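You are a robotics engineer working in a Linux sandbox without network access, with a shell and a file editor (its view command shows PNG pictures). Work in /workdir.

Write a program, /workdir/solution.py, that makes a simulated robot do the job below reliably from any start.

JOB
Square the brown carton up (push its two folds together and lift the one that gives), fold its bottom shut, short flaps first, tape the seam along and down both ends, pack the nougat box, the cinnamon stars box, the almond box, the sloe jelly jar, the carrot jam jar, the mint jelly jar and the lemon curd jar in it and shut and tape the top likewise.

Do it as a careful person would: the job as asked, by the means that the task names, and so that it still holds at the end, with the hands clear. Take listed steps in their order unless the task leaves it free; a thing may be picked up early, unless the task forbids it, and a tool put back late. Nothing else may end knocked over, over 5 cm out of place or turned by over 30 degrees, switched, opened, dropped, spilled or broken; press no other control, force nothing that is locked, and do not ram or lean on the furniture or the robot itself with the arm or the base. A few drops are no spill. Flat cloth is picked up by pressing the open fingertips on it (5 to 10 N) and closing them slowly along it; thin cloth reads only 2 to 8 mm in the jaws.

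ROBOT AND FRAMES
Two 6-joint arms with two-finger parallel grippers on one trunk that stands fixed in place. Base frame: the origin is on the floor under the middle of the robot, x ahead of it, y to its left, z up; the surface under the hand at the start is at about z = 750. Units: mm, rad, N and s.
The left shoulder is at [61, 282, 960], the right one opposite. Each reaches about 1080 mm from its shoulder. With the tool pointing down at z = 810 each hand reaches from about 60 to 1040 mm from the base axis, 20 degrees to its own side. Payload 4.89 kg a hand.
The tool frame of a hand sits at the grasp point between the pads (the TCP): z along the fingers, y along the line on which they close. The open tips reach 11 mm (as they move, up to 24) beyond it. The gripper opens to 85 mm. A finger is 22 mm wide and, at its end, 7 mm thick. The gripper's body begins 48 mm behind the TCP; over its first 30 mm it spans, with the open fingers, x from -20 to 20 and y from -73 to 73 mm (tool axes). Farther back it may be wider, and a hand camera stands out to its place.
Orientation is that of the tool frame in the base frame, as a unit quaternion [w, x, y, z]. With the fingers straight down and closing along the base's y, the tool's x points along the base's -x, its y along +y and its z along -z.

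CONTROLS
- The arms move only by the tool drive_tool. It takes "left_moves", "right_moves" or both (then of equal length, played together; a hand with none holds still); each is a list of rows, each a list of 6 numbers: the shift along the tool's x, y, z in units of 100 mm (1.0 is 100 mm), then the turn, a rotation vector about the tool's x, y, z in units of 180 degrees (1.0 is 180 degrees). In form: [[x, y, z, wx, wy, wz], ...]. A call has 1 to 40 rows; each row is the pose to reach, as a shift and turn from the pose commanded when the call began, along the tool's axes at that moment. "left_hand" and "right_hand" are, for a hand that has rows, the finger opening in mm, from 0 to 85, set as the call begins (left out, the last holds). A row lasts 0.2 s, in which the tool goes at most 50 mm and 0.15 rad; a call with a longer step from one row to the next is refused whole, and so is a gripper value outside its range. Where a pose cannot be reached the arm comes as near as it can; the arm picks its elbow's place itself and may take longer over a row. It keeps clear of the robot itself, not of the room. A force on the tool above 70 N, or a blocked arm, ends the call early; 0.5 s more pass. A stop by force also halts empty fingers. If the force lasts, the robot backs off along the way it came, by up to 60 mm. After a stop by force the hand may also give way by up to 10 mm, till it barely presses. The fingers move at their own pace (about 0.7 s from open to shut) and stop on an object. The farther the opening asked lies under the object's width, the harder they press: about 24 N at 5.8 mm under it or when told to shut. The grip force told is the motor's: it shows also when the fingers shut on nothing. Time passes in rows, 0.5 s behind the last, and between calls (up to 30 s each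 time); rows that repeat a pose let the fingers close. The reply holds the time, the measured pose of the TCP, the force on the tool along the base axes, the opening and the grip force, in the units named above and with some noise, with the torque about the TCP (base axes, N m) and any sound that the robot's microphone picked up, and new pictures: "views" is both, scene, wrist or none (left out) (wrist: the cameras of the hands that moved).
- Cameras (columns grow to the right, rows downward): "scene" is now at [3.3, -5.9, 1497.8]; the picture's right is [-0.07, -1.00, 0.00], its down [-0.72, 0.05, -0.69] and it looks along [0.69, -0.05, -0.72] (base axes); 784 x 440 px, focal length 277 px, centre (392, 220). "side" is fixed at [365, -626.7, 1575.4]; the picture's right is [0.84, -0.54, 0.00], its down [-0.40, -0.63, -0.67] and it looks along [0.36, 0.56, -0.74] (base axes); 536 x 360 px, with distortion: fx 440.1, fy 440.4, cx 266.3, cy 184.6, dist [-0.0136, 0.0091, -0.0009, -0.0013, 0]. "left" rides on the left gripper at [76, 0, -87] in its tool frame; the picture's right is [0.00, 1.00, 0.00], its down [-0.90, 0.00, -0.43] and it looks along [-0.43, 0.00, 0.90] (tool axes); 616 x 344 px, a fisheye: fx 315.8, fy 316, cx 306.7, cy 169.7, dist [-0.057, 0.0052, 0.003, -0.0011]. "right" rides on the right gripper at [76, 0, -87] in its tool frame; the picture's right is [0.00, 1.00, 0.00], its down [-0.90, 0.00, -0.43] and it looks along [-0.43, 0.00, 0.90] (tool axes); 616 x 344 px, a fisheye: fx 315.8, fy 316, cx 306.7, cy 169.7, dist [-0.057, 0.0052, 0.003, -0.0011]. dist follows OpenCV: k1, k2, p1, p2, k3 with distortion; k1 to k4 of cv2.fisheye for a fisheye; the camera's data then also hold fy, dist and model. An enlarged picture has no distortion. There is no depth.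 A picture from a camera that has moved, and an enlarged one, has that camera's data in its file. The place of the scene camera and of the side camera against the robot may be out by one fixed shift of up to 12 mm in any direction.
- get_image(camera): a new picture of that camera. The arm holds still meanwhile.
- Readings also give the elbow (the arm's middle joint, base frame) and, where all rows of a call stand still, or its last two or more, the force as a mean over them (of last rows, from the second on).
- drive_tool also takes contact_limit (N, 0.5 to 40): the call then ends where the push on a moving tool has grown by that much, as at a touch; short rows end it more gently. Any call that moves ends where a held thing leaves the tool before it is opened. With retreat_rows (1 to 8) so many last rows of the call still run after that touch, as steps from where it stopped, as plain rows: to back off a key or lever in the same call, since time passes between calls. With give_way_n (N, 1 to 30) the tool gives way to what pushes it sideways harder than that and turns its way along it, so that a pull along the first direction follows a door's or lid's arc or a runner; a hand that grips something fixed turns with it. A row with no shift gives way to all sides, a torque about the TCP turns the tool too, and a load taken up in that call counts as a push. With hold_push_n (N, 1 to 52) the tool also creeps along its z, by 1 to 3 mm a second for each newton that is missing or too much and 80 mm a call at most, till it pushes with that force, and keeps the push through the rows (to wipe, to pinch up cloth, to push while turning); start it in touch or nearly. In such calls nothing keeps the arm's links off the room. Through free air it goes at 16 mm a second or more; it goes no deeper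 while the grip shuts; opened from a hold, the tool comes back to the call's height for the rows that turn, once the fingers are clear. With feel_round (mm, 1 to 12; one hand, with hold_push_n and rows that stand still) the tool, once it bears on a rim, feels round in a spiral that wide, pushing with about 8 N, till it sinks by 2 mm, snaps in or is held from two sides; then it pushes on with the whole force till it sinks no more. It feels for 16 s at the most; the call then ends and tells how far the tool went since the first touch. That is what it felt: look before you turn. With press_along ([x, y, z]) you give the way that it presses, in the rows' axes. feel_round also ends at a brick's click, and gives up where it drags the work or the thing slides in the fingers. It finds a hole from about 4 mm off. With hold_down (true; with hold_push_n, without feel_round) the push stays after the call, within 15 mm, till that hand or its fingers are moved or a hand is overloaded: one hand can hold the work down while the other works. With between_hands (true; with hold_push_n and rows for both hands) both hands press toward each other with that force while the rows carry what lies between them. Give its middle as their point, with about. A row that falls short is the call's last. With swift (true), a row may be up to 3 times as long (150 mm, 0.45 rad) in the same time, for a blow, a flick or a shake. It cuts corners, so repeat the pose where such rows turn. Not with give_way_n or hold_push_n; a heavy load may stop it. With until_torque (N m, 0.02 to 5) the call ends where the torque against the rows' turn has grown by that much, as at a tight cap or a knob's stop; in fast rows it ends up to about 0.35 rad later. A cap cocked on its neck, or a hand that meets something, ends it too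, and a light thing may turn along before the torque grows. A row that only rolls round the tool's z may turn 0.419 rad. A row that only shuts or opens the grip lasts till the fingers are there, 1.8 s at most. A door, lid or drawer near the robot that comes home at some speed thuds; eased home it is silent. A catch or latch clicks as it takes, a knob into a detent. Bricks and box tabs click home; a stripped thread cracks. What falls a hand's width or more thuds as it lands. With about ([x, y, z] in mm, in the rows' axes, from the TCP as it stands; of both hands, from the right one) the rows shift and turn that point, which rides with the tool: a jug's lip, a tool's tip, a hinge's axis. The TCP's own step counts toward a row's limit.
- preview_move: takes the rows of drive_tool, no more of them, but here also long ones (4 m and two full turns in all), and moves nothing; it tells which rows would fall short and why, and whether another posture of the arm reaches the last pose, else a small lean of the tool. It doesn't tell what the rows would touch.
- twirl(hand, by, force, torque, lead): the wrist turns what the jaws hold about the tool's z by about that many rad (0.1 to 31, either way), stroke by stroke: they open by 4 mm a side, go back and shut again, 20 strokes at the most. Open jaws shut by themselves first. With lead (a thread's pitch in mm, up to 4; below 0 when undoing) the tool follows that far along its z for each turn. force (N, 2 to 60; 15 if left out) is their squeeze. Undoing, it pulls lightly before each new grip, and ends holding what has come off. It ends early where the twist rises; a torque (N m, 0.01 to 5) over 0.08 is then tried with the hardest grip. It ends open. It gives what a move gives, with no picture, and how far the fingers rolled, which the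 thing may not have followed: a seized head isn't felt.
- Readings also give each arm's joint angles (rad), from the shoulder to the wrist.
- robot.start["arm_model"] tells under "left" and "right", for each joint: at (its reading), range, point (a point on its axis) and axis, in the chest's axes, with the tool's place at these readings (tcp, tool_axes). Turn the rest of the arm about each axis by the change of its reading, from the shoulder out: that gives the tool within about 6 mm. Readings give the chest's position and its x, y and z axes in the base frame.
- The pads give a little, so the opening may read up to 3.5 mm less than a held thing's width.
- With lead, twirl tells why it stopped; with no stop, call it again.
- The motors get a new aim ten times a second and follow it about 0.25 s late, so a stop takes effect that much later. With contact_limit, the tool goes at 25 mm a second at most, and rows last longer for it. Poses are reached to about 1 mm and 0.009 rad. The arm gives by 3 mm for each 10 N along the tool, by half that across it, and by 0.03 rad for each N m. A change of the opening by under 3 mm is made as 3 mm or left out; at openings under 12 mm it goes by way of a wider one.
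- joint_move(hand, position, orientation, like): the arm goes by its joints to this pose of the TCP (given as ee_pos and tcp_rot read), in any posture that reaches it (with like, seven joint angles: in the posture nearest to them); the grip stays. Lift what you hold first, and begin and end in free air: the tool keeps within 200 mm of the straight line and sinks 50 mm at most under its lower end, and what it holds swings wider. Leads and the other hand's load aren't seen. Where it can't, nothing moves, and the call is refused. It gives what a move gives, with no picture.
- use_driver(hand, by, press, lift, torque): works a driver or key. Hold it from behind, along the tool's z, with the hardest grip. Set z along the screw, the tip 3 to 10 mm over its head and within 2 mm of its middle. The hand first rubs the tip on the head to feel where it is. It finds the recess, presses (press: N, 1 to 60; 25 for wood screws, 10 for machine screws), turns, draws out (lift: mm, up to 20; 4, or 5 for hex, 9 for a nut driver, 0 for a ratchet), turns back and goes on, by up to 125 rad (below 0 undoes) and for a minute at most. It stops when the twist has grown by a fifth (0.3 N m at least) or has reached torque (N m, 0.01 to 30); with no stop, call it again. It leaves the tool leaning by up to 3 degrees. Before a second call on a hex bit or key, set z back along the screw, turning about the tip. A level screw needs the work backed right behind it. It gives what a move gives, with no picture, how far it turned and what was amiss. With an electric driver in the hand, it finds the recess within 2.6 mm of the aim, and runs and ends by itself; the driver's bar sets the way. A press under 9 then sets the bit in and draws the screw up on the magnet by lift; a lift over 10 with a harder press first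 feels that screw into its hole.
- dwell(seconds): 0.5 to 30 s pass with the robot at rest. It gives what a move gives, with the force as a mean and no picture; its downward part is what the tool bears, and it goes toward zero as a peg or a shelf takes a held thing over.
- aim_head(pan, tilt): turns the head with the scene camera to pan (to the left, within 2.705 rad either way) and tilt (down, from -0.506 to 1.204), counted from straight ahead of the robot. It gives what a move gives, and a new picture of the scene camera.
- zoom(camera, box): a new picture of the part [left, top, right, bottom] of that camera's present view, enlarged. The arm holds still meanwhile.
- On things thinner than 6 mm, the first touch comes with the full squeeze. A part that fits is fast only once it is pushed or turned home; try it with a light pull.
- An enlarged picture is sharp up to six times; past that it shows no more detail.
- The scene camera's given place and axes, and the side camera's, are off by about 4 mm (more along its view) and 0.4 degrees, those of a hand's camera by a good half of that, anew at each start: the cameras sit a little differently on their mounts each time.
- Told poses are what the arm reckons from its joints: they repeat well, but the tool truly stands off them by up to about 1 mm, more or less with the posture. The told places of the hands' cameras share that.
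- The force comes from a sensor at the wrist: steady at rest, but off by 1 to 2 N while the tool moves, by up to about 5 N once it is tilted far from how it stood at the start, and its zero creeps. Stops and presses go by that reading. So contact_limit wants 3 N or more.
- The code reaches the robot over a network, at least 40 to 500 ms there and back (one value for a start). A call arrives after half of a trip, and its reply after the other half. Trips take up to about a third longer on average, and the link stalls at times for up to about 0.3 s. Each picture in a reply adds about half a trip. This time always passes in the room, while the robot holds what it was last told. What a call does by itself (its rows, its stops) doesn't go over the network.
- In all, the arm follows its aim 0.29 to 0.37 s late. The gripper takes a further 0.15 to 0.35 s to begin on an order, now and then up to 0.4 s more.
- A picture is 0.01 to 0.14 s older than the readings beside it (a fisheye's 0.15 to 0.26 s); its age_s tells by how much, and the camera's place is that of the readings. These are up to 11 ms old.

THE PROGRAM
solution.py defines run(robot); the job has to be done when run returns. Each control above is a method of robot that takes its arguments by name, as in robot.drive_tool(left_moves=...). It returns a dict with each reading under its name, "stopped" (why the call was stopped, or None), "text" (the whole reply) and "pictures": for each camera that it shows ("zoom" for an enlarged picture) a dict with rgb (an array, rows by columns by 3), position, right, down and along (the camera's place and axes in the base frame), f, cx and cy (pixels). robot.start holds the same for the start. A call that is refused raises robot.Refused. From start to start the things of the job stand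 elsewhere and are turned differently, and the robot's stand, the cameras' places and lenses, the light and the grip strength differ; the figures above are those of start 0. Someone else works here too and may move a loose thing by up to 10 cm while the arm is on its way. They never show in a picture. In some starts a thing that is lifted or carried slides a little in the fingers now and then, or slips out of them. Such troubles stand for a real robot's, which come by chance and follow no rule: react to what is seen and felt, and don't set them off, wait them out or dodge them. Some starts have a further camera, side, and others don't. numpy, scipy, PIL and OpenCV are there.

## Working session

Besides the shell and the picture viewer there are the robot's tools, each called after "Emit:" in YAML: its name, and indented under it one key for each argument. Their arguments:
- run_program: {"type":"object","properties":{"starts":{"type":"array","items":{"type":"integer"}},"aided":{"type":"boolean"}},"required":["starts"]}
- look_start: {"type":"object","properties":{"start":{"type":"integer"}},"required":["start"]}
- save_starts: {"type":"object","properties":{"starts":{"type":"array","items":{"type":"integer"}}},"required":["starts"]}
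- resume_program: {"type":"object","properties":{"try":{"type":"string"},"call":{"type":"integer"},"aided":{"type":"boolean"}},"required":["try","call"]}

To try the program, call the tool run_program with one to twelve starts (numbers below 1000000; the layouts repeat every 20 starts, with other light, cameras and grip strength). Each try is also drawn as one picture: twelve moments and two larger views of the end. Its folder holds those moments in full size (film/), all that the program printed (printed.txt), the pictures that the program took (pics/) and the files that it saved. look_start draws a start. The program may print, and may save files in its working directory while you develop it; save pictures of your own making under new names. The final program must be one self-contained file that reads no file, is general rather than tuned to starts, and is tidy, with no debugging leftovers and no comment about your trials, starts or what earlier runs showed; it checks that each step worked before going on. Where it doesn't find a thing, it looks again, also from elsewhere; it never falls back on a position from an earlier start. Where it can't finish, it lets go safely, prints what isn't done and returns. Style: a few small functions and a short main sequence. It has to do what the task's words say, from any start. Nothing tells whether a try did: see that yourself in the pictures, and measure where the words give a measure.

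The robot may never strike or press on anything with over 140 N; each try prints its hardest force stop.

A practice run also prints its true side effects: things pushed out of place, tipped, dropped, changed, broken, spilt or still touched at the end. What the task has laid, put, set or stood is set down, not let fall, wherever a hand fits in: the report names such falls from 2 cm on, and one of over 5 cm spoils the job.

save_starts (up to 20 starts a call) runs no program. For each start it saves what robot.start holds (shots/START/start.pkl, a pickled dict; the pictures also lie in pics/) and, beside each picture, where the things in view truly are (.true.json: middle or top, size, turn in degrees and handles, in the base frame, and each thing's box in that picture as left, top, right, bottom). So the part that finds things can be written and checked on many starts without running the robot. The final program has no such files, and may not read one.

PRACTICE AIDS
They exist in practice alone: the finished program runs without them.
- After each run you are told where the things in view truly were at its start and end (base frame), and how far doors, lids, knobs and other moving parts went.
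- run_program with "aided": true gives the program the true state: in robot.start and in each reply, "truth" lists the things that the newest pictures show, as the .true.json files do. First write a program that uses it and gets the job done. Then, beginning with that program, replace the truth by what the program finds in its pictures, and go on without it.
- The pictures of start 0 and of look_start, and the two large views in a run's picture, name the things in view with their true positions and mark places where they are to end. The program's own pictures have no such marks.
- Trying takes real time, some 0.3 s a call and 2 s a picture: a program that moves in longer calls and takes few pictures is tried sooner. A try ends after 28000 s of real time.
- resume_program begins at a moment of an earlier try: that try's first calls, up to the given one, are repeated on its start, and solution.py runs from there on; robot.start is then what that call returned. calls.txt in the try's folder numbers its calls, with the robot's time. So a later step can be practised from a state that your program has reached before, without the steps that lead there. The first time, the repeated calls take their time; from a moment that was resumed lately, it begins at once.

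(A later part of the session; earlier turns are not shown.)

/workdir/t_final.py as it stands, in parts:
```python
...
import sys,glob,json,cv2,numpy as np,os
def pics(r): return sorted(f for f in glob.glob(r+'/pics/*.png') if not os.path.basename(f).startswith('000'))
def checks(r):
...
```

View /workdir/v/m2.png

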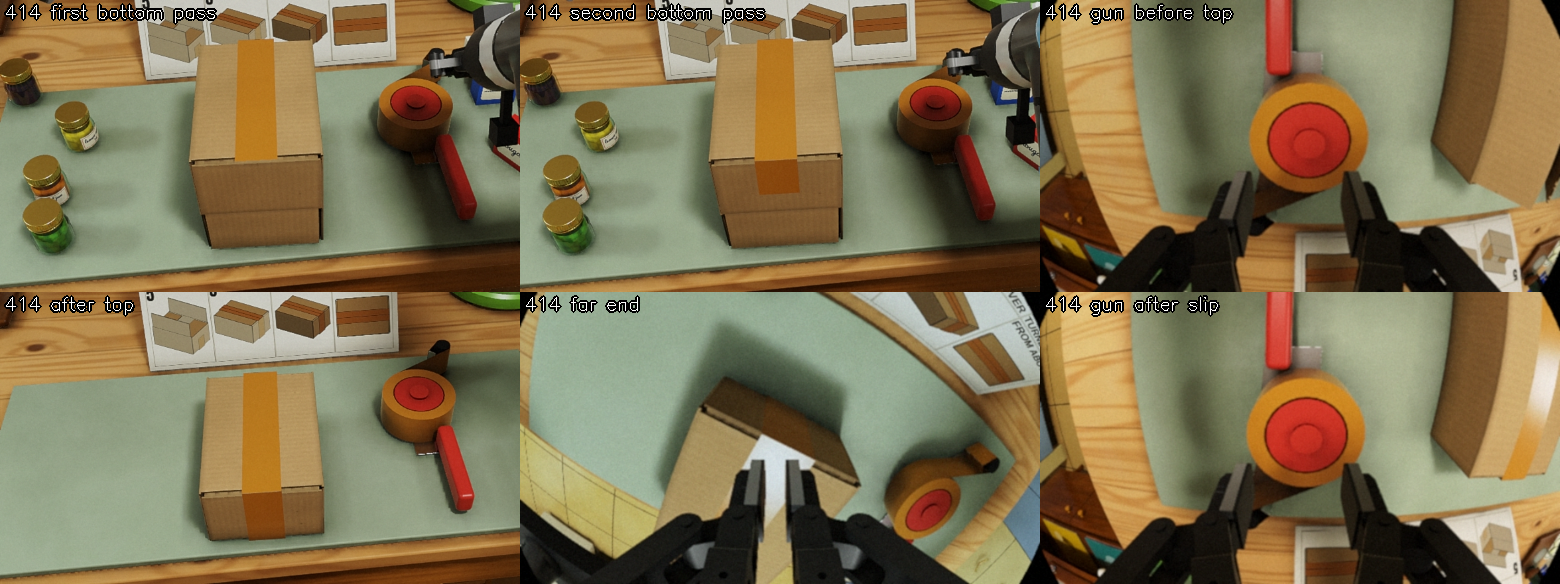

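Emit:
run_program:
  starts: [401,405,408,410,411,413,417,419]

```text
start 401: the program ran to its end; ended at 567 s after 241 calls; force stops 0; side effects: none; picture: runs/051_start401/film.png
truly, at the start (base frame, mm): brown carton middle [705.0, 87.0, 764.0], turned -90.0 degrees; nougat box middle [713.0, -376.0, 792.0], turned 77.0 degrees; brown carton inside top [663.0, 87.0, 838.0], turned -90.0 degrees; cinnamon stars box middle [647.0, -380.0, 792.0], turned 107.0 degrees; almond box middle [869.0, -380.0, 792.0], turned -90.0 degrees; sloe jelly jar middle [879.0, 241.0, 794.0], turned -22.0 degrees; carrot jam jar middle [881.0, 356.0, 794.0], turned 144.0 degrees; mint jelly jar middle [604.0, 316.0, 794.0], turned 100.0 degrees; lemon curd jar middle [760.0, 267.0, 794.0], turned -14.0 degrees; brown carton back bottom flap middle [620.0, -58.0, 773.0], turned to 0.0 degrees (shut 90.0, open 0.0); red tape gun middle [708.0, -254.0, 791.0], turned 3.0 degrees; brown carton back wall middle [705.0, -58.0, 773.0], turned to 178.0 degrees (shut 90.0, open 0.0); parcel work board middle [715.0, -30.0, 756.0], turned -90.0 degrees; brown carton right top flap middle [786.0, -90.0, 766.0], turned to -0.0 degrees (shut 90.0, open 0.0); brown carton front bottom flap middle [620.0, 87.0, 764.0], turned to -0.0 degrees (shut 90.0, open 0.0); brown carton back top flap middle [790.0, -58.0, 773.0], turned to 0.0 degrees (shut 90.0, open 0.0)
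truly, at the end (base frame, mm): brown carton middle [651.0, -73.0, 812.0], turned 178.0 degrees; nougat box middle [653.0, 50.0, 795.0], turned 179.0 degrees; brown carton inside top [653.0, 1.0, 770.0], turned 178.0 degrees; cinnamon stars box middle [650.0, -44.0, 795.0], turned 178.0 degrees; almond box middle [651.0, 1.0, 795.0], turned 179.0 degrees; sloe jelly jar middle [718.0, 31.0, 801.0], turned -17.0 degrees; carrot jam jar middle [719.0, -29.0, 801.0], turned 137.0 degrees; mint jelly jar middle [588.0, 34.0, 801.0], turned 93.0 degrees; lemon curd jar middle [585.0, -24.0, 801.0], turned -9.0 degrees; red tape gun middle [711.0, -251.0, 791.0], turned 3.0 degrees; brown carton front top flap middle [652.0, -37.0, 860.0], turned to 90.3 degrees (shut 90.0, open 0.0); brown carton right top flap middle [583.0, 3.0, 856.0], turned to 90.0 degrees (shut 90.0, open 0.0); brown carton back top flap middle [654.0, 38.0, 860.0], turned to 90.3 degrees (shut 90.0, open 0.0); brown carton back wall middle [655.0, 75.0, 812.0], turned to 90.2 degrees (shut 90.0, open 0.0)
truly, parts that move: brown carton back bottom flap turns from 90 (shut) to 0 (open) degrees: 0 at the start, -0.5 to 90.6 on the way, 90 at the end; brown carton back wall turns from 90 (shut) to 0 (open) degrees: 178 at the start, 85.6 to 178 on the way, 90.2 at the end; brown carton right top flap turns from 90 (shut) to 0 (open) degrees: -0 at the start, -0 to 97 on the way, 90 at the end; brown carton front bottom flap turns from 90 (shut) to 0 (open) degrees: -0 at the start, -0.8 to 90.3 on the way, 90 at the end; brown carton back top flap turns from 90 (shut) to 0 (open) degrees: 0 at the start, -35.9 to 90.8 on the way, 90.3 at the end; brown carton left bottom flap turns from 90 (shut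) to 0 (open) degrees: 0 at the start, -2.1 to 97.5 on the way, 89.7 at the end; brown carton right bottom flap turns from 90 (shut) to 0 (open) degrees: -0 at the start, -0 to 97.4 on the way, 89.9 at the end; brown carton right wall turns from 90 (shut) to 0 (open) degrees: 2 at the start, 2 to 92.2 on the way, 89.8 at the end
The carton is packed and taped.

start 405: the program ran to its end; ended at 495 s after 229 calls; force stops 0; side effects: none; picture: runs/051_start405/film.png
truly, at the start (base frame, mm): brown carton middle [555.0, 87.0, 764.0], turned -90.0 degrees; nougat box middle [522.0, -408.0, 792.0], turned -81.0 degrees; brown carton inside top [513.0, 87.0, 838.0], turned -90.0 degrees; cinnamon stars box middle [636.0, -403.0, 792.0], turned 94.0 degrees; almond box middle [719.0, -380.0, 792.0], turned -90.0 degrees; sloe jelly jar middle [686.0, 287.0, 794.0], turned 40.0 degrees; carrot jam jar middle [510.0, 288.0, 794.0], turned -151.0 degrees; mint jelly jar middle [600.0, 263.0, 794.0], turned 149.0 degrees; lemon curd jar middle [711.0, 150.0, 794.0], turned -177.0 degrees; red tape gun middle [558.0, -254.0, 791.0], turned 3.0 degrees; brown carton left wall middle [555.0, 120.0, 770.0], turned to 2.0 degrees (shut 90.0, open 0.0); brown carton left top flap middle [636.0, 120.0, 770.0], turned to 0.0 degrees (shut 90.0, open 0.0); brown carton left bottom flap middle [474.0, 120.0, 770.0], turned to 0.0 degrees (shut 90.0, open 0.0); brown carton back wall middle [555.0, -58.0, 773.0], turned to 178.0 degrees (shut 90.0, open 0.0); brown carton back bottom flap middle [470.0, -57.0, 773.0], turned to 0.0 degrees (shut 90.0, open 0.0); brown carton front top flap middle [640.0, 87.0, 764.0], turned to -0.0 degrees (shut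 90.0, open 0.0)
truly, at the end (base frame, mm): brown carton middle [529.0, -78.0, 812.0], turned 177.0 degrees; nougat box middle [533.0, 42.0, 795.0], turned -2.0 degrees; brown carton inside top [533.0, -4.0, 770.0], turned 177.0 degrees; cinnamon stars box middle [528.0, -51.0, 795.0], turned 177.0 degrees; almond box middle [530.0, -7.0, 795.0], turned 177.0 degrees; sloe jelly jar middle [600.0, 23.0, 801.0], turned 42.0 degrees; carrot jam jar middle [467.0, 29.0, 801.0], turned -160.0 degrees; mint jelly jar middle [465.0, -30.0, 801.0], turned 153.0 degrees; lemon curd jar middle [595.0, -36.0, 801.0], turned -126.0 degrees; red tape gun middle [559.0, -255.0, 791.0], turned 2.0 degrees; brown carton front top flap middle [531.0, -42.0, 860.0], turned to 90.3 degrees (shut 90.0, open 0.0); brown carton left top flap middle [602.0, -8.0, 856.0], turned to 90.0 degrees (shut 90.0, open 0.0); brown carton back top flap middle [535.0, 33.0, 860.0], turned to 90.3 degrees (shut 90.0, open 0.0); brown carton right top flap middle [463.0, -1.0, 856.0], turned to 90.0 degrees (shut 90.0, open 0.0); brown carton back wall middle [536.0, 70.0, 812.0], turned to 90.1 degrees (shut 90.0, open 0.0)
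truly, parts that move: brown carton left wall turns from 90 (shut) to 0 (open) degrees: 2 at the start, 2 to 94.8 on the way, 89.9 at the end; brown carton left top flap turns from 90 (shut) to 0 (open) degrees: 0 at the start, 0 to 96.8 on the way, 90 at the end; brown carton left bottom flap turns from 90 (shut) to 0 (open) degrees: 0 at the start, -2 to 98.1 on the way, 89.7 at the end; brown carton back wall turns from 90 (shut) to 0 (open) degrees: 178 at the start, 85.2 to 178 on the way, 90.1 at the end; brown carton back bottom flap turns from 90 (shut) to 0 (open) degrees: 0 at the start, -1.5 to 90.6 on the way, 90.1 at the end; brown carton front top flap turns from 90 (shut) to 0 (open) degrees: -0 at the start, -35.6 to 90.3 on the way, 90.3 at the end; brown carton right bottom flap turns from 90 (shut) to 0 (open) degrees: -0 at the start, -0 to 98.4 on the way, 89.9 at the end; brown carton back top flap turns from 90 (shut) to 0 (open) degrees: 0 at the start, -34.9 to 90.8 on the way, 90.3 at the end
The carton is packed and taped.

start 408: the program ran to its end; ended at 536 s after 236 calls; force stops 0; side effects: none; picture: runs/051_start408/film.png
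truly, at the start (base frame, mm): brown carton middle [655.0, 137.0, 764.0], turned -90.0 degrees; nougat box middle [594.0, -329.0, 792.0], turned -135.0 degrees; brown carton inside top [613.0, 137.0, 838.0], turned -90.0 degrees; cinnamon stars box middle [753.0, -330.0, 792.0], turned -90.0 degrees; almond box middle [819.0, -330.0, 792.0], turned -90.0 degrees; sloe jelly jar middle [577.0, 336.0, 794.0], turned 128.0 degrees; carrot jam jar middle [672.0, 383.0, 794.0], turned 150.0 degrees; mint jelly jar middle [751.0, 307.0, 794.0], turned -79.0 degrees; lemon curd jar middle [827.0, 354.0, 794.0], turned 176.0 degrees; red tape gun middle [658.0, -204.0, 791.0], turned 3.0 degrees; brown carton right wall middle [655.0, -40.0, 766.0], turned to 2.0 degrees (shut 90.0, open 0.0); brown carton back wall middle [655.0, -8.0, 773.0], turned to 178.0 degrees (shut 90.0, open 0.0); brown carton right bottom flap middle [574.0, -40.0, 766.0], turned to -0.0 degrees (shut 90.0, open 0.0); brown carton left top flap middle [736.0, 170.0, 770.0], turned to 0.0 degrees (shut 90.0, open 0.0); brown carton left wall middle [655.0, 170.0, 770.0], turned to 2.0 degrees (shut 90.0, open 0.0); brown carton back top flap middle [740.0, -8.0, 773.0], turned to 0.0 degrees (shut 90.0, open 0.0)
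truly, at the end (base frame, mm): brown carton middle [607.0, -29.0, 812.0], turned 178.0 degrees; nougat box middle [611.0, 91.0, 795.0], turned 178.0 degrees; brown carton inside top [610.0, 45.0, 770.0], turned 178.0 degrees; cinnamon stars box middle [606.0, -3.0, 795.0], turned 177.0 degrees; almond box middle [608.0, 44.0, 795.0], turned 177.0 degrees; sloe jelly jar middle [544.0, 79.0, 801.0], turned 119.0 degrees; carrot jam jar middle [541.0, 20.0, 801.0], turned 153.0 degrees; mint jelly jar middle [674.0, 74.0, 801.0], turned -74.0 degrees; lemon curd jar middle [673.0, 14.0, 801.0], turned 167.0 degrees; red tape gun middle [660.0, -200.0, 791.0], turned 2.0 degrees; brown carton back top flap middle [611.0, 83.0, 860.0], turned to 90.3 degrees (shut 90.0, open 0.0); brown carton back wall middle [613.0, 120.0, 812.0], turned to 90.1 degrees (shut 90.0, open 0.0); brown carton right top flap middle [540.0, 48.0, 856.0], turned to 90.0 degrees (shut 90.0, open 0.0); brown carton front top flap middle [608.0, 8.0, 860.0], turned to 90.3 degrees (shut 90.0, open 0.0); brown carton left top flap middle [680.0, 42.0, 856.0], turned to 90.0 degrees (shut 90.0, open 0.0); brown carton right wall middle [503.0, 50.0, 812.0], turned to 89.9 degrees (shut 90.0, open 0.0)
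truly, parts that move: brown carton right wall turns from 90 (shut) to 0 (open) degrees: 2 at the start, 2 to 92.5 on the way, 89.9 at the end; brown carton back wall turns from 90 (shut) to 0 (open) degrees: 178 at the start, 85.5 to 178 on the way, 90.1 at the end; brown carton right bottom flap turns from 90 (shut) to 0 (open) degrees: -0 at the start, -0 to 98.7 on the way, 89.9 at the end; brown carton left top flap turns from 90 (shut) to 0 (open) degrees: 0 at the start, 0 to 97.1 on the way, 90 at the end; brown carton left wall turns from 90 (shut) to 0 (open) degrees: 2 at the start, 2 to 94.5 on the way, 89.9 at the end; brown carton back top flap turns from 90 (shut) to 0 (open) degrees: 0 at the start, -35.8 to 90.8 on the way, 90.3 at the end; brown carton left bottom flap turns from 90 (shut) to 0 (open) degrees: 0 at the start, -1.9 to 98.4 on the way, 89.7 at the end; brown carton front bottom flap turns from 90 (shut) to 0 (open) degrees: -0 at the start, -1.1 to 90.3 on the way, 90 at the end
The carton is packed and taped.

start 410: the program ran to its end; ended at 473 s after 230 calls; force stops 0; side effects: none; picture: runs/051_start410/film.png
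truly, at the start (base frame, mm): brown carton middle [605.0, 87.0, 764.0], turned -90.0 degrees; nougat box middle [556.0, -412.0, 792.0], turned 80.0 degrees; brown carton inside top [563.0, 87.0, 838.0], turned -90.0 degrees; cinnamon stars box middle [669.0, -412.0, 792.0], turned -132.0 degrees; almond box middle [769.0, -380.0, 792.0], turned -90.0 degrees; sloe jelly jar middle [500.0, 222.0, 794.0], turned -95.0 degrees; carrot jam jar middle [556.0, 335.0, 794.0], turned 108.0 degrees; mint jelly jar middle [654.0, 286.0, 794.0], turned 81.0 degrees; lemon curd jar middle [742.0, 348.0, 794.0], turned -23.0 degrees; red tape gun middle [608.0, -254.0, 791.0], turned 3.0 degrees; brown carton left wall middle [605.0, 120.0, 770.0], turned to 2.0 degrees (shut 90.0, open 0.0); brown carton left bottom flap middle [524.0, 120.0, 770.0], turned to 0.0 degrees (shut 90.0, open 0.0); brown carton left top flap middle [686.0, 120.0, 770.0], turned to 0.0 degrees (shut 90.0, open 0.0); brown carton back bottom flap middle [520.0, -58.0, 773.0], turned to 0.0 degrees (shut 90.0, open 0.0); brown carton front bottom flap middle [520.0, 87.0, 764.0], turned to -0.0 degrees (shut 90.0, open 0.0); brown carton front top flap middle [690.0, 87.0, 764.0], turned to -0.0 degrees (shut 90.0, open 0.0)
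truly, at the end (base frame, mm): brown carton middle [555.0, -75.0, 812.0], turned 178.0 degrees; nougat box middle [558.0, 46.0, 795.0], turned -2.0 degrees; brown carton inside top [557.0, -1.0, 770.0], turned 178.0 degrees; cinnamon stars box middle [554.0, -49.0, 795.0], turned 178.0 degrees; almond box middle [556.0, -2.0, 795.0], turned -2.0 degrees; sloe jelly jar middle [493.0, 31.0, 801.0], turned -133.0 degrees; carrot jam jar middle [489.0, -27.0, 801.0], turned 112.0 degrees; mint jelly jar middle [623.0, 29.0, 801.0], turned 85.0 degrees; lemon curd jar middle [623.0, -32.0, 801.0], turned -31.0 degrees; red tape gun middle [610.0, -254.0, 791.0], turned 3.0 degrees; brown carton front top flap middle [556.0, -38.0, 860.0], turned to 90.3 degrees (shut 90.0, open 0.0); brown carton back top flap middle [558.0, 37.0, 860.0], turned to 90.3 degrees (shut 90.0, open 0.0); brown carton right top flap middle [487.0, 2.0, 856.0], turned to 90.0 degrees (shut 90.0, open 0.0); brown carton back wall middle [560.0, 74.0, 812.0], turned to 90.1 degrees (shut 90.0, open 0.0); brown carton left top flap middle [627.0, -3.0, 856.0], turned to 90.0 degrees (shut 90.0, open 0.0)
truly, parts that move: brown carton left wall turns from 90 (shut) to 0 (open) degrees: 2 at the start, 2 to 94.2 on the way, 89.9 at the end; brown carton left bottom flap turns from 90 (shut) to 0 (open) degrees: 0 at the start, -2 to 97.7 on the way, 89.7 at the end; brown carton left top flap turns from 90 (shut) to 0 (open) degrees: 0 at the start, 0 to 95.3 on the way, 90 at the end; brown carton back bottom flap turns from 90 (shut) to 0 (open) degrees: 0 at the start, -1.5 to 90.5 on the way, 90 at the end; brown carton front bottom flap turns from 90 (shut) to 0 (open) degrees: -0 at the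 start, -1.5 to 90.3 on the way, 90 at the end; brown carton front top flap turns from 90 (shut) to 0 (open) degrees: -0 at the start, -34.1 to 90.3 on the way, 90.3 at the end; brown carton back wall turns from 90 (shut) to 0 (open) degrees: 178 at the start, 85.8 to 178 on the way, 90.1 at the end; brown carton right bottom flap turns from 90 (shut) to 0 (open) degrees: -0 at the start, -0 to 98.8 on the way, 89.9 at the end
The carton is packed and taped.

start 411: the program ran to its end; ended at 476 s after 231 calls; force stops 0; side effects: none; picture: runs/051_start411/film.png
truly, at the start (base frame, mm): brown carton middle [601.0, 24.0, 764.0], turned -90.0 degrees; nougat box middle [629.0, -443.0, 792.0], turned -90.0 degrees; brown carton inside top [558.0, 25.0, 838.0], turned -90.0 degrees; cinnamon stars box middle [701.0, -467.0, 792.0], turned 61.0 degrees; almond box middle [761.0, -444.0, 792.0], turned -90.0 degrees; sloe jelly jar middle [717.0, 283.0, 794.0], turned -167.0 degrees; carrot jam jar middle [580.0, 245.0, 794.0], turned -106.0 degrees; mint jelly jar middle [670.0, 184.0, 794.0], turned -19.0 degrees; lemon curd jar middle [749.0, 171.0, 794.0], turned 167.0 degrees; red tape gun middle [601.0, -317.0, 791.0], turned 3.0 degrees; brown carton right wall middle [599.0, -153.0, 766.0], turned to 2.0 degrees (shut 90.0, open 0.0); brown carton right bottom flap middle [518.0, -152.0, 766.0], turned to -0.0 degrees (shut 90.0, open 0.0); brown carton back wall middle [599.0, -120.0, 773.0], turned to 178.0 degrees (shut 90.0, open 0.0); brown carton back bottom flap middle [514.0, -120.0, 773.0], turned to 0.0 degrees (shut 90.0, open 0.0); brown carton back top flap middle [684.0, -121.0, 773.0], turned to 0.0 degrees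 (shut 90.0, open 0.0); parcel work board middle [610.0, -93.0, 756.0], turned -90.0 degrees
truly, at the end (base frame, mm): brown carton middle [551.0, -79.0, 812.0], turned 177.0 degrees; nougat box middle [557.0, 43.0, 795.0], turned 176.0 degrees; brown carton inside top [555.0, -5.0, 770.0], turned 177.0 degrees; cinnamon stars box middle [550.0, -52.0, 795.0], turned 177.0 degrees; almond box middle [553.0, -4.0, 795.0], turned 177.0 degrees; sloe jelly jar middle [621.0, 22.0, 801.0], turned -164.0 degrees; carrot jam jar middle [490.0, 30.0, 801.0], turned -116.0 degrees; mint jelly jar middle [487.0, -30.0, 801.0], turned -16.0 degrees; lemon curd jar middle [618.0, -37.0, 801.0], turned 143.0 degrees; red tape gun middle [603.0, -318.0, 791.0], turned 2.0 degrees; brown carton front top flap middle [553.0, -42.0, 860.0], turned to 90.3 degrees (shut 90.0, open 0.0); brown carton left top flap middle [625.0, -8.0, 856.0], turned to 90.0 degrees (shut 90.0, open 0.0); brown carton back top flap middle [557.0, 33.0, 860.0], turned to 90.3 degrees (shut 90.0, open 0.0); brown carton right top flap middle [485.0, 0.0, 856.0], turned to 90.0 degrees (shut 90.0, open 0.0); brown carton back wall middle [559.0, 70.0, 812.0], turned to 90.1 degrees (shut 90.0, open 0.0); parcel work board middle [610.0, -93.0, 756.0], turned -90.0 degrees
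truly, parts that move: brown carton right wall turns from 90 (shut) to 0 (open) degrees: 2 at the start, 2 to 92.5 on the way, 89.9 at the end; brown carton right bottom flap turns from 90 (shut) to 0 (open) degrees: -0 at the start, -0 to 99.1 on the way, 89.8 at the end; brown carton back wall turns from 90 (shut) to 0 (open) degrees: 178 at the start, 84.8 to 178 on the way, 90.1 at the end; brown carton back bottom flap turns from 90 (shut) to 0 (open) degrees: 0 at the start, -1.4 to 90.6 on the way, 90 at the end; brown carton back top flap turns from 90 (shut) to 0 (open) degrees: 0 at the start, -35.7 to 90.8 on the way, 90.3 at the end; brown carton left wall turns from 90 (shut) to 0 (open) degrees: 2 at the start, 2 to 95.2 on the way, 89.9 at the end; brown carton left bottom flap turns from 90 (shut) to 0 (open) degrees: 0 at the start, -1.9 to 98.4 on the way, 89.7 at the end; brown carton left top flap turns from 90 (shut) to 0 (open) degrees: 0 at the start, 0 to 96.5 on the way, 90 at the end
The carton is packed and taped.

start 413: the program ran to its end; ended at 502 s after 231 calls; force stops 0; side effects: none; picture: runs/051_start413/film.png
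truly, at the start (base frame, mm): brown carton middle [655.0, 137.0, 764.0], turned -90.0 degrees; nougat box middle [611.0, -325.0, 792.0], turned -143.0 degrees; brown carton inside top [613.0, 137.0, 838.0], turned -90.0 degrees; cinnamon stars box middle [753.0, -330.0, 792.0], turned -90.0 degrees; almond box middle [828.0, -367.0, 792.0], turned 14.0 degrees; sloe jelly jar middle [677.0, 387.0, 794.0], turned 116.0 degrees; carrot jam jar middle [592.0, 359.0, 794.0], turned 45.0 degrees; mint jelly jar middle [796.0, 404.0, 794.0], turned 7.0 degrees; lemon curd jar middle [746.0, 303.0, 794.0], turned 130.0 degrees; brown carton right bottom flap middle [574.0, -40.0, 766.0], turned to -0.0 degrees (shut 90.0, open 0.0); brown carton back bottom flap middle [570.0, -8.0, 773.0], turned to 0.0 degrees (shut 90.0, open 0.0); brown carton back wall middle [655.0, -8.0, 773.0], turned to 178.0 degrees (shut 90.0, open 0.0); red tape gun middle [658.0, -204.0, 791.0], turned 3.0 degrees; parcel work board middle [665.0, 20.0, 756.0], turned -90.0 degrees; brown carton back top flap middle [740.0, -8.0, 773.0], turned to 0.0 degrees (shut 90.0, open 0.0); brown carton left bottom flap middle [574.0, 170.0, 770.0], turned to 0.0 degrees (shut 90.0, open 0.0)
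truly, at the end (base frame, mm): brown carton middle [607.0, -35.0, 812.0], turned 179.0 degrees; nougat box middle [609.0, 84.0, 795.0], turned 179.0 degrees; brown carton inside top [609.0, 39.0, 770.0], turned 179.0 degrees; cinnamon stars box middle [607.0, -9.0, 795.0], turned 179.0 degrees; almond box middle [606.0, 38.0, 795.0], turned -1.0 degrees; sloe jelly jar middle [542.0, 9.0, 801.0], turned 121.0 degrees; carrot jam jar middle [542.0, 70.0, 801.0], turned 39.0 degrees; lemon curd jar middle [674.0, 66.0, 801.0], turned 136.0 degrees; red tape gun middle [661.0, -203.0, 791.0], turned 3.0 degrees; brown carton back top flap middle [609.0, 77.0, 860.0], turned to 90.3 degrees (shut 90.0, open 0.0); brown carton back wall middle [610.0, 114.0, 812.0], turned to 90.3 degrees (shut 90.0, open 0.0); brown carton right top flap middle [538.0, 41.0, 856.0], turned to 90.0 degrees (shut 90.0, open 0.0); brown carton front top flap middle [608.0, 2.0, 860.0], turned to 90.3 degrees (shut 90.0, open 0.0); brown carton left top flap middle [678.0, 38.0, 856.0], turned to 90.0 degrees (shut 90.0, open 0.0)
truly, parts that move: brown carton right bottom flap turns from 90 (shut) to 0 (open) degrees: -0 at the start, -0 to 99.6 on the way, 89.7 at the end; brown carton back bottom flap turns from 90 (shut) to 0 (open) degrees: 0 at the start, -1.5 to 90.5 on the way, 90.1 at the end; brown carton back wall turns from 90 (shut) to 0 (open) degrees: 178 at the start, 85.5 to 178 on the way, 90.3 at the end; brown carton back top flap turns from 90 (shut) to 0 (open) degrees: 0 at the start, -35.2 to 90.8 on the way, 90.3 at the end; brown carton left bottom flap turns from 90 (shut) to 0 (open) degrees: 0 at the start, -2 to 98.6 on the way, 89.7 at the end; brown carton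 left wall turns from 90 (shut) to 0 (open) degrees: 2 at the start, 2 to 94.5 on the way, 89.7 at the end; brown carton front bottom flap turns from 90 (shut) to 0 (open) degrees: -0 at the start, -1.5 to 90.3 on the way, 90 at the end; brown carton right wall turns from 90 (shut) to 0 (open) degrees: 2 at the start, 2 to 92.5 on the way, 89.7 at the end
The carton is packed and taped.

start 417: the program ran to its end; ended at 583 s after 229 calls; force stops 0; side effects: none; picture: runs/051_start417/film.png
truly, at the start (base frame, mm): brown carton middle [599.0, 32.0, 764.0], turned -90.0 degrees; nougat box middle [553.0, -463.0, 792.0], turned 3.0 degrees; brown carton inside top [557.0, 32.0, 838.0], turned -90.0 degrees; cinnamon stars box middle [748.0, -119.0, 792.0], turned -73.0 degrees; almond box middle [700.0, -426.0, 792.0], turned 12.0 degrees; sloe jelly jar middle [773.0, 301.0, 794.0], turned -153.0 degrees; carrot jam jar middle [521.0, 233.0, 794.0], turned 78.0 degrees; mint jelly jar middle [741.0, 185.0, 794.0], turned -158.0 degrees; lemon curd jar middle [619.0, 267.0, 794.0], turned -23.0 degrees; brown carton back bottom flap middle [514.0, -113.0, 773.0], turned to 0.0 degrees (shut 90.0, open 0.0); brown carton back wall middle [599.0, -113.0, 773.0], turned to 178.0 degrees (shut 90.0, open 0.0); red tape gun middle [601.0, -309.0, 791.0], turned 3.0 degrees; parcel work board middle [609.0, -86.0, 756.0], turned -90.0 degrees; brown carton back top flap middle [684.0, -114.0, 773.0], turned to 0.0 degrees (shut 90.0, open 0.0); brown carton front bottom flap middle [514.0, 32.0, 764.0], turned to -0.0 degrees (shut 90.0, open 0.0); brown carton left bottom flap middle [518.0, 65.0, 770.0], turned to 0.0 degrees (shut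 90.0, open 0.0)
truly, at the end (base frame, mm): brown carton middle [546.0, -79.0, 812.0], turned 179.0 degrees; nougat box middle [549.0, 43.0, 795.0], turned -1.0 degrees; brown carton inside top [548.0, -5.0, 770.0], turned 179.0 degrees; cinnamon stars box middle [547.0, -53.0, 795.0], turned 179.0 degrees; almond box middle [548.0, -7.0, 795.0], turned -2.0 degrees; sloe jelly jar middle [613.0, -38.0, 801.0], turned -161.0 degrees; carrot jam jar middle [483.0, 26.0, 801.0], turned 71.0 degrees; mint jelly jar middle [614.0, 22.0, 801.0], turned -123.0 degrees; lemon curd jar middle [481.0, -33.0, 801.0], turned -18.0 degrees; red tape gun middle [602.0, -310.0, 791.0], turned 3.0 degrees; brown carton front top flap middle [547.0, -42.0, 860.0], turned to 90.3 degrees (shut 90.0, open 0.0); brown carton back top flap middle [548.0, 33.0, 860.0], turned to 90.3 degrees (shut 90.0, open 0.0); brown carton left top flap middle [617.0, -6.0, 856.0], turned to 90.0 degrees (shut 90.0, open 0.0); brown carton right top flap middle [478.0, -3.0, 856.0], turned to 90.0 degrees (shut 90.0, open 0.0); brown carton back wall middle [549.0, 70.0, 812.0], turned to 90.1 degrees (shut 90.0, open 0.0); parcel work board middle [609.0, -86.0, 756.0], turned -90.0 degrees
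truly, parts that move: brown carton back bottom flap turns from 90 (shut) to 0 (open) degrees: 0 at the start, -1.5 to 90.5 on the way, 90 at the end; brown carton back wall turns from 90 (shut) to 0 (open) degrees: 178 at the start, 84.6 to 178 on the way, 90.1 at the end; brown carton back top flap turns from 90 (shut) to 0 (open) degrees: 0 at the start, -35.6 to 90.8 on the way, 90.3 at the end; brown carton front bottom flap turns from 90 (shut) to 0 (open) degrees: -0 at the start, -1.5 to 90.3 on the way, 90 at the end; brown carton left bottom flap turns from 90 (shut) to 0 (open) degrees: 0 at the start, -1.6 to 98.1 on the way, 89.7 at the end; brown carton right bottom flap turns from 90 (shut) to 0 (open) degrees: -0 at the start, -0 to 98.2 on the way, 89.9 at the end; brown carton left wall turns from 90 (shut) to 0 (open) degrees: 2 at the start, 2 to 95.4 on the way, 89.9 at the end; brown carton right wall turns from 90 (shut) to 0 (open) degrees: 2 at the start, 2 to 92.5 on the way, 89.9 at the end
The carton is packed and taped.

start 419: the program ran to its end; ended at 519 s after 228 calls; force stops 0; side effects: none; picture: runs/051_start419/film.png
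truly, at the start (base frame, mm): brown carton middle [555.0, 137.0, 764.0], turned -90.0 degrees; nougat box middle [507.0, -314.0, 792.0], turned 170.0 degrees; brown carton inside top [513.0, 137.0, 838.0], turned -90.0 degrees; cinnamon stars box middle [634.0, -357.0, 792.0], turned 108.0 degrees; almond box middle [719.0, -330.0, 792.0], turned -90.0 degrees; sloe jelly jar middle [659.0, 302.0, 794.0], turned 71.0 degrees; carrot jam jar middle [637.0, 379.0, 794.0], turned -60.0 degrees; mint jelly jar middle [539.0, 406.0, 794.0], turned 53.0 degrees; lemon curd jar middle [450.0, 315.0, 794.0], turned -62.0 degrees; red tape gun middle [558.0, -204.0, 791.0], turned 3.0 degrees; brown carton back wall middle [555.0, -8.0, 773.0], turned to 178.0 degrees (shut 90.0, open 0.0); brown carton back bottom flap middle [470.0, -7.0, 773.0], turned to 0.0 degrees (shut 90.0, open 0.0); brown carton back top flap middle [640.0, -8.0, 773.0], turned to 0.0 degrees (shut 90.0, open 0.0); parcel work board middle [565.0, 20.0, 756.0], turned -90.0 degrees; brown carton left bottom flap middle [474.0, 170.0, 770.0], turned to 0.0 degrees (shut 90.0, open 0.0); brown carton left wall middle [555.0, 170.0, 770.0], turned to 2.0 degrees (shut 90.0, open 0.0)
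truly, at the end (base frame, mm): brown carton middle [530.0, -39.0, 812.0], turned 178.0 degrees; nougat box middle [533.0, 81.0, 795.0], turned 179.0 degrees; brown carton inside top [532.0, 36.0, 770.0], turned 178.0 degrees; cinnamon stars box middle [530.0, -15.0, 795.0], turned 178.0 degrees; almond box middle [533.0, 34.0, 795.0], turned 179.0 degrees; sloe jelly jar middle [596.0, 2.0, 801.0], turned 77.0 degrees; carrot jam jar middle [596.0, 59.0, 801.0], turned -56.0 degrees; mint jelly jar middle [466.0, 7.0, 801.0], turned 58.0 degrees; lemon curd jar middle [467.0, 64.0, 801.0], turned -69.0 degrees; red tape gun middle [560.0, -204.0, 791.0], turned 3.0 degrees; brown carton back top flap middle [533.0, 73.0, 860.0], turned to 90.3 degrees (shut 90.0, open 0.0); brown carton back wall middle [534.0, 110.0, 812.0], turned to 89.9 degrees (shut 90.0, open 0.0); brown carton front top flap middle [531.0, -2.0, 860.0], turned to 90.3 degrees (shut 90.0, open 0.0); brown carton right top flap middle [462.0, 37.0, 856.0], turned to 90.0 degrees (shut 90.0, open 0.0); brown carton left top flap middle [602.0, 34.0, 856.0], turned to 90.0 degrees (shut 90.0, open 0.0)
truly, parts that move: brown carton back wall turns from 90 (shut) to 0 (open) degrees: 178 at the start, 84.9 to 178 on the way, 89.9 at the end; brown carton back bottom flap turns from 90 (shut) to 0 (open) degrees: 0 at the start, -1.5 to 90.5 on the way, 90 at the end; brown carton back top flap turns from 90 (shut) to 0 (open) degrees: 0 at the start, -35.1 to 90.8 on the way, 90.3 at the end; brown carton left bottom flap turns from 90 (shut) to 0 (open) degrees: 0 at the start, -1.7 to 97.8 on the way, 89.7 at the end; brown carton left wall turns from 90 (shut) to 0 (open) degrees: 2 at the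 start, 2 to 95.1 on the way, 90.1 at the end; brown carton left top flap turns from 90 (shut) to 0 (open) degrees: 0 at the start, 0 to 97.2 on the way, 90 at the end; brown carton front bottom flap turns from 90 (shut) to 0 (open) degrees: -0 at the start, -1.4 to 90.3 on the way, 90 at the end; brown carton front top flap turns from 90 (shut) to 0 (open) degrees: -0 at the start, -35 to 90.3 on the way, 90.3 at the end
The carton is packed and taped.
```

```bash
cd /workdir && python3 t_final.py 051 && ls runs/051_start413/pics | grep png | tr '\n' ' ' | sed 's/.png//g'; python3 - <<'E'
import cv2,numpy as np,glob,os,json
T=[]
for r in sorted(glob.glob('runs/051_start*')):
    P=sorted(f for f in glob.glob(r+'/pics/*.png') if not os.path.basename(f).startswith('000'))
    k=[os.path.basename(p)[4:-4] for p in P]
    # the picture before the top is folded: ... left, zoom, [zoom x5], right, right
    i=max(j for j in range(len(P)) if k[j]=='right')-1
    j=max(j for j in range(i) if k[j]=='left')
    im=cv2.imread(P[j+2]); h,w=im.shape[:2]
    im=cv2.resize(im[int(.05*h):int(.95*h),int(.25*w):int(.75*w)],(400,400))
    l=r[-3:]+' '+os.path.basename(P[j+2]); cv2.putText(im,l,(4,18),0,0.6,(0,0,0),3); cv2.putText(im,l,(4,18),0,0.6,(255,255,255),1); T.append(im)
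cv2.imwrite('v/m2.png',np.vstack([np.hstack(T[:4]),np.hstack(T[4:])]))
E
```

```text
runs/051_start401 ['106', '279']
runs/051_start405 ['102', '265']
runs/051_start408 ['105', '274']
runs/051_start410 ['104', '267']
runs/051_start411 ['104', '267']
runs/051_start413 ['104', '268']
runs/051_start417 ['105', '267']
runs/051_start419 ['104', '265']
000_left 000_right 000_scene 000_side 002_zoom 003_zoom 004_zoom 008_left 010_right 014_left 016_right 019_zoom 020_zoom 021_zoom 023_zoom 030_zoom 031_zoom 044_zoom 045_zoom 049_zoom 056_zoom 057_zoom 058_zoom 062_right 070_right 071_zoom 099_zoom 100_zoom 104_left 106_zoom 123_zoom 124_zoom 127_zoom 131_right 134_zoom 144_right 147_zoom 156_right 160_zoom 170_left 173_zoom 182_left 186_zoom 195_left 198_zoom 207_left 210_zoom 218_zoom 221_zoom 227_zoom 228_zoom 229_zoom 232_right 239_right 240_zoom 264_zoom 265_zoom 268_left 
```

View /workdir/v/m.png

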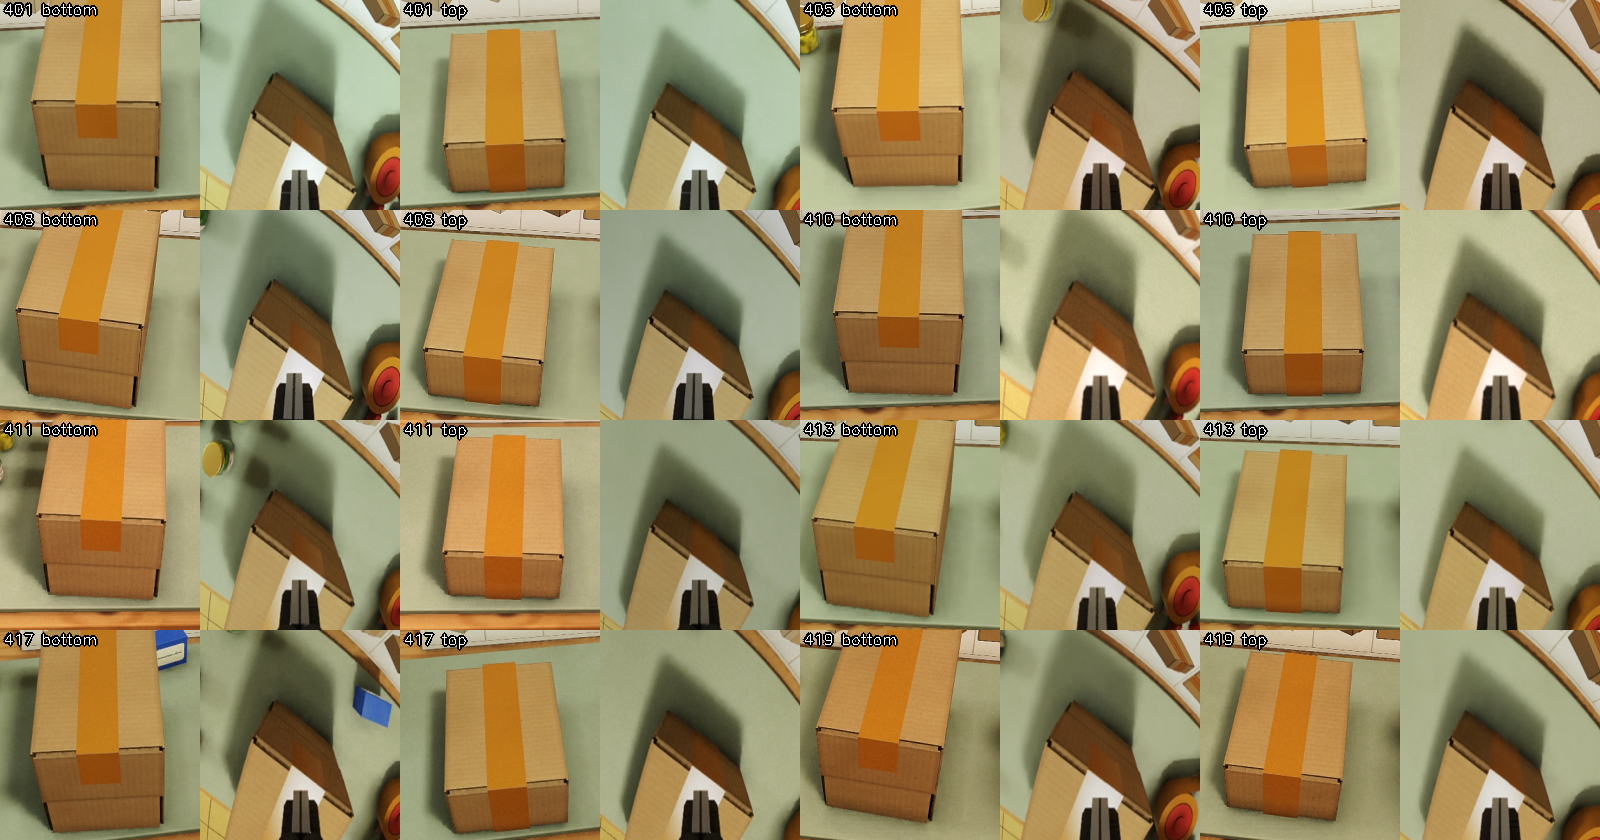

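View /workdir/v/m2.png

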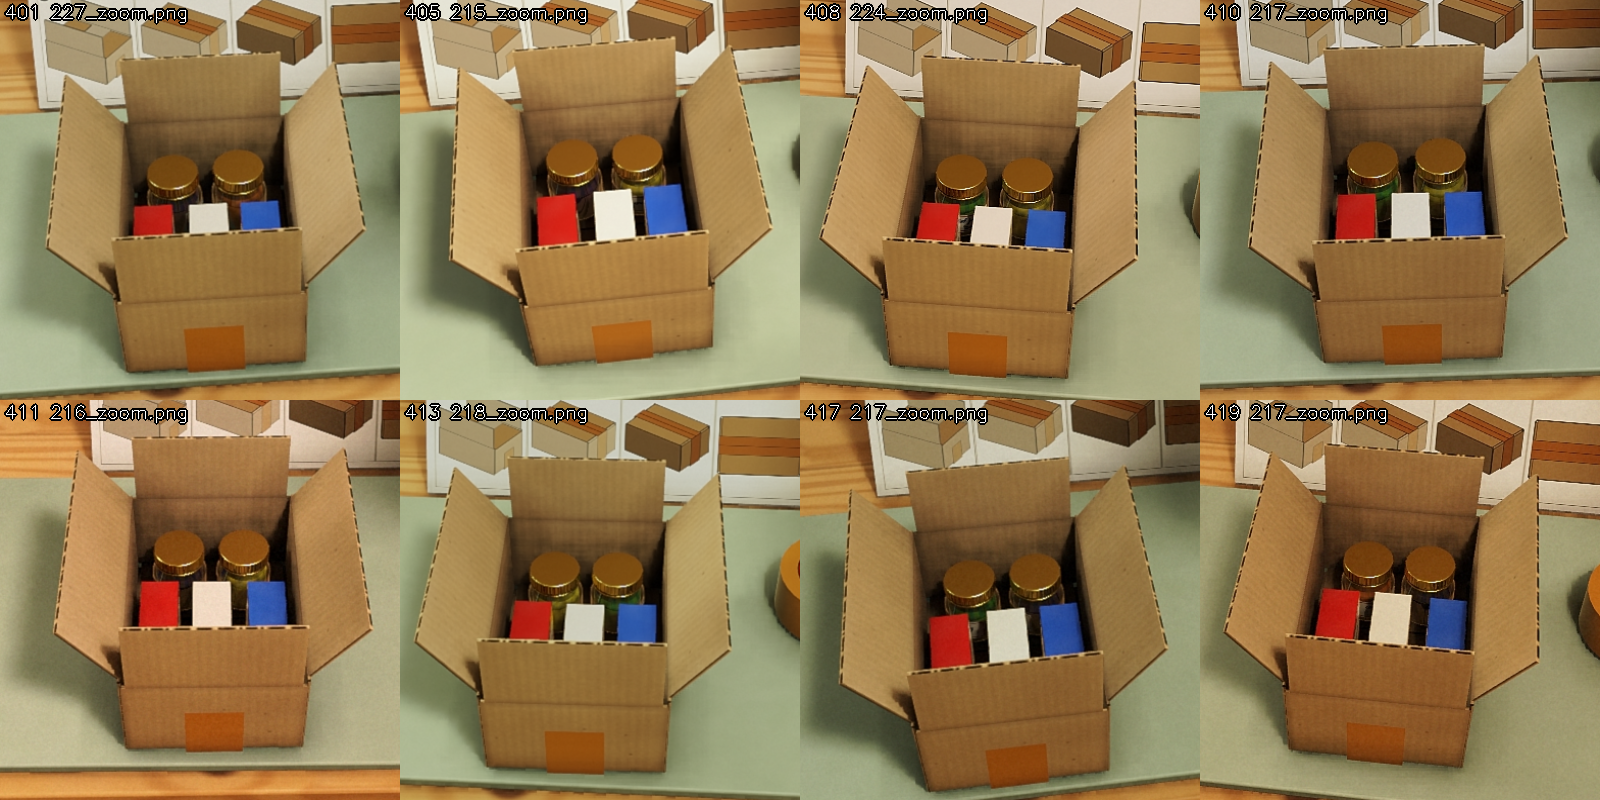

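```bash
cd /workdir && for r in runs/050_start* runs/051_start*; do cmp -s solution.py $r/solution.py || echo "differs: $r"; done; echo compared; grep -nE "open\(|imwrite|imread|pickle|truth|np\.(load|save)|import os|sleep|print\(" solution.py; grep -n "^import\|^from" solution.py; cat runs/05[01]_start*/printed.txt | sort | uniq -c
```

```text
compared
1092:            print('Trouble:', trouble)
1103:            print('Not done:', '; '.join(task for task, _ in STEPS[done:]))
1105:    print('The carton is packed and taped.')
2:import re
3:from collections import namedtuple
4:from contextlib import suppress
5:from functools import partial
6:from itertools import chain, product
8:import cv2
9:import numpy as np
10:from scipy.optimize import linear_sum_assignment
11:from scipy.spatial.transform import Rotation
     20 The carton is packed and taped.
      1 Trouble: stopped in row 22 (right hand): the held thing left the tool; the commanded pose is now the measured one
      1 Trouble: stopped in row 6 (left hand): the held thing left the tool; the commanded pose is now the measured one
      1 Trouble: stopped in row 7 (left hand): the held thing left the tool; the commanded pose is now the measured one
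      1 Trouble: the tape does not lie along the seam and down both ends
```

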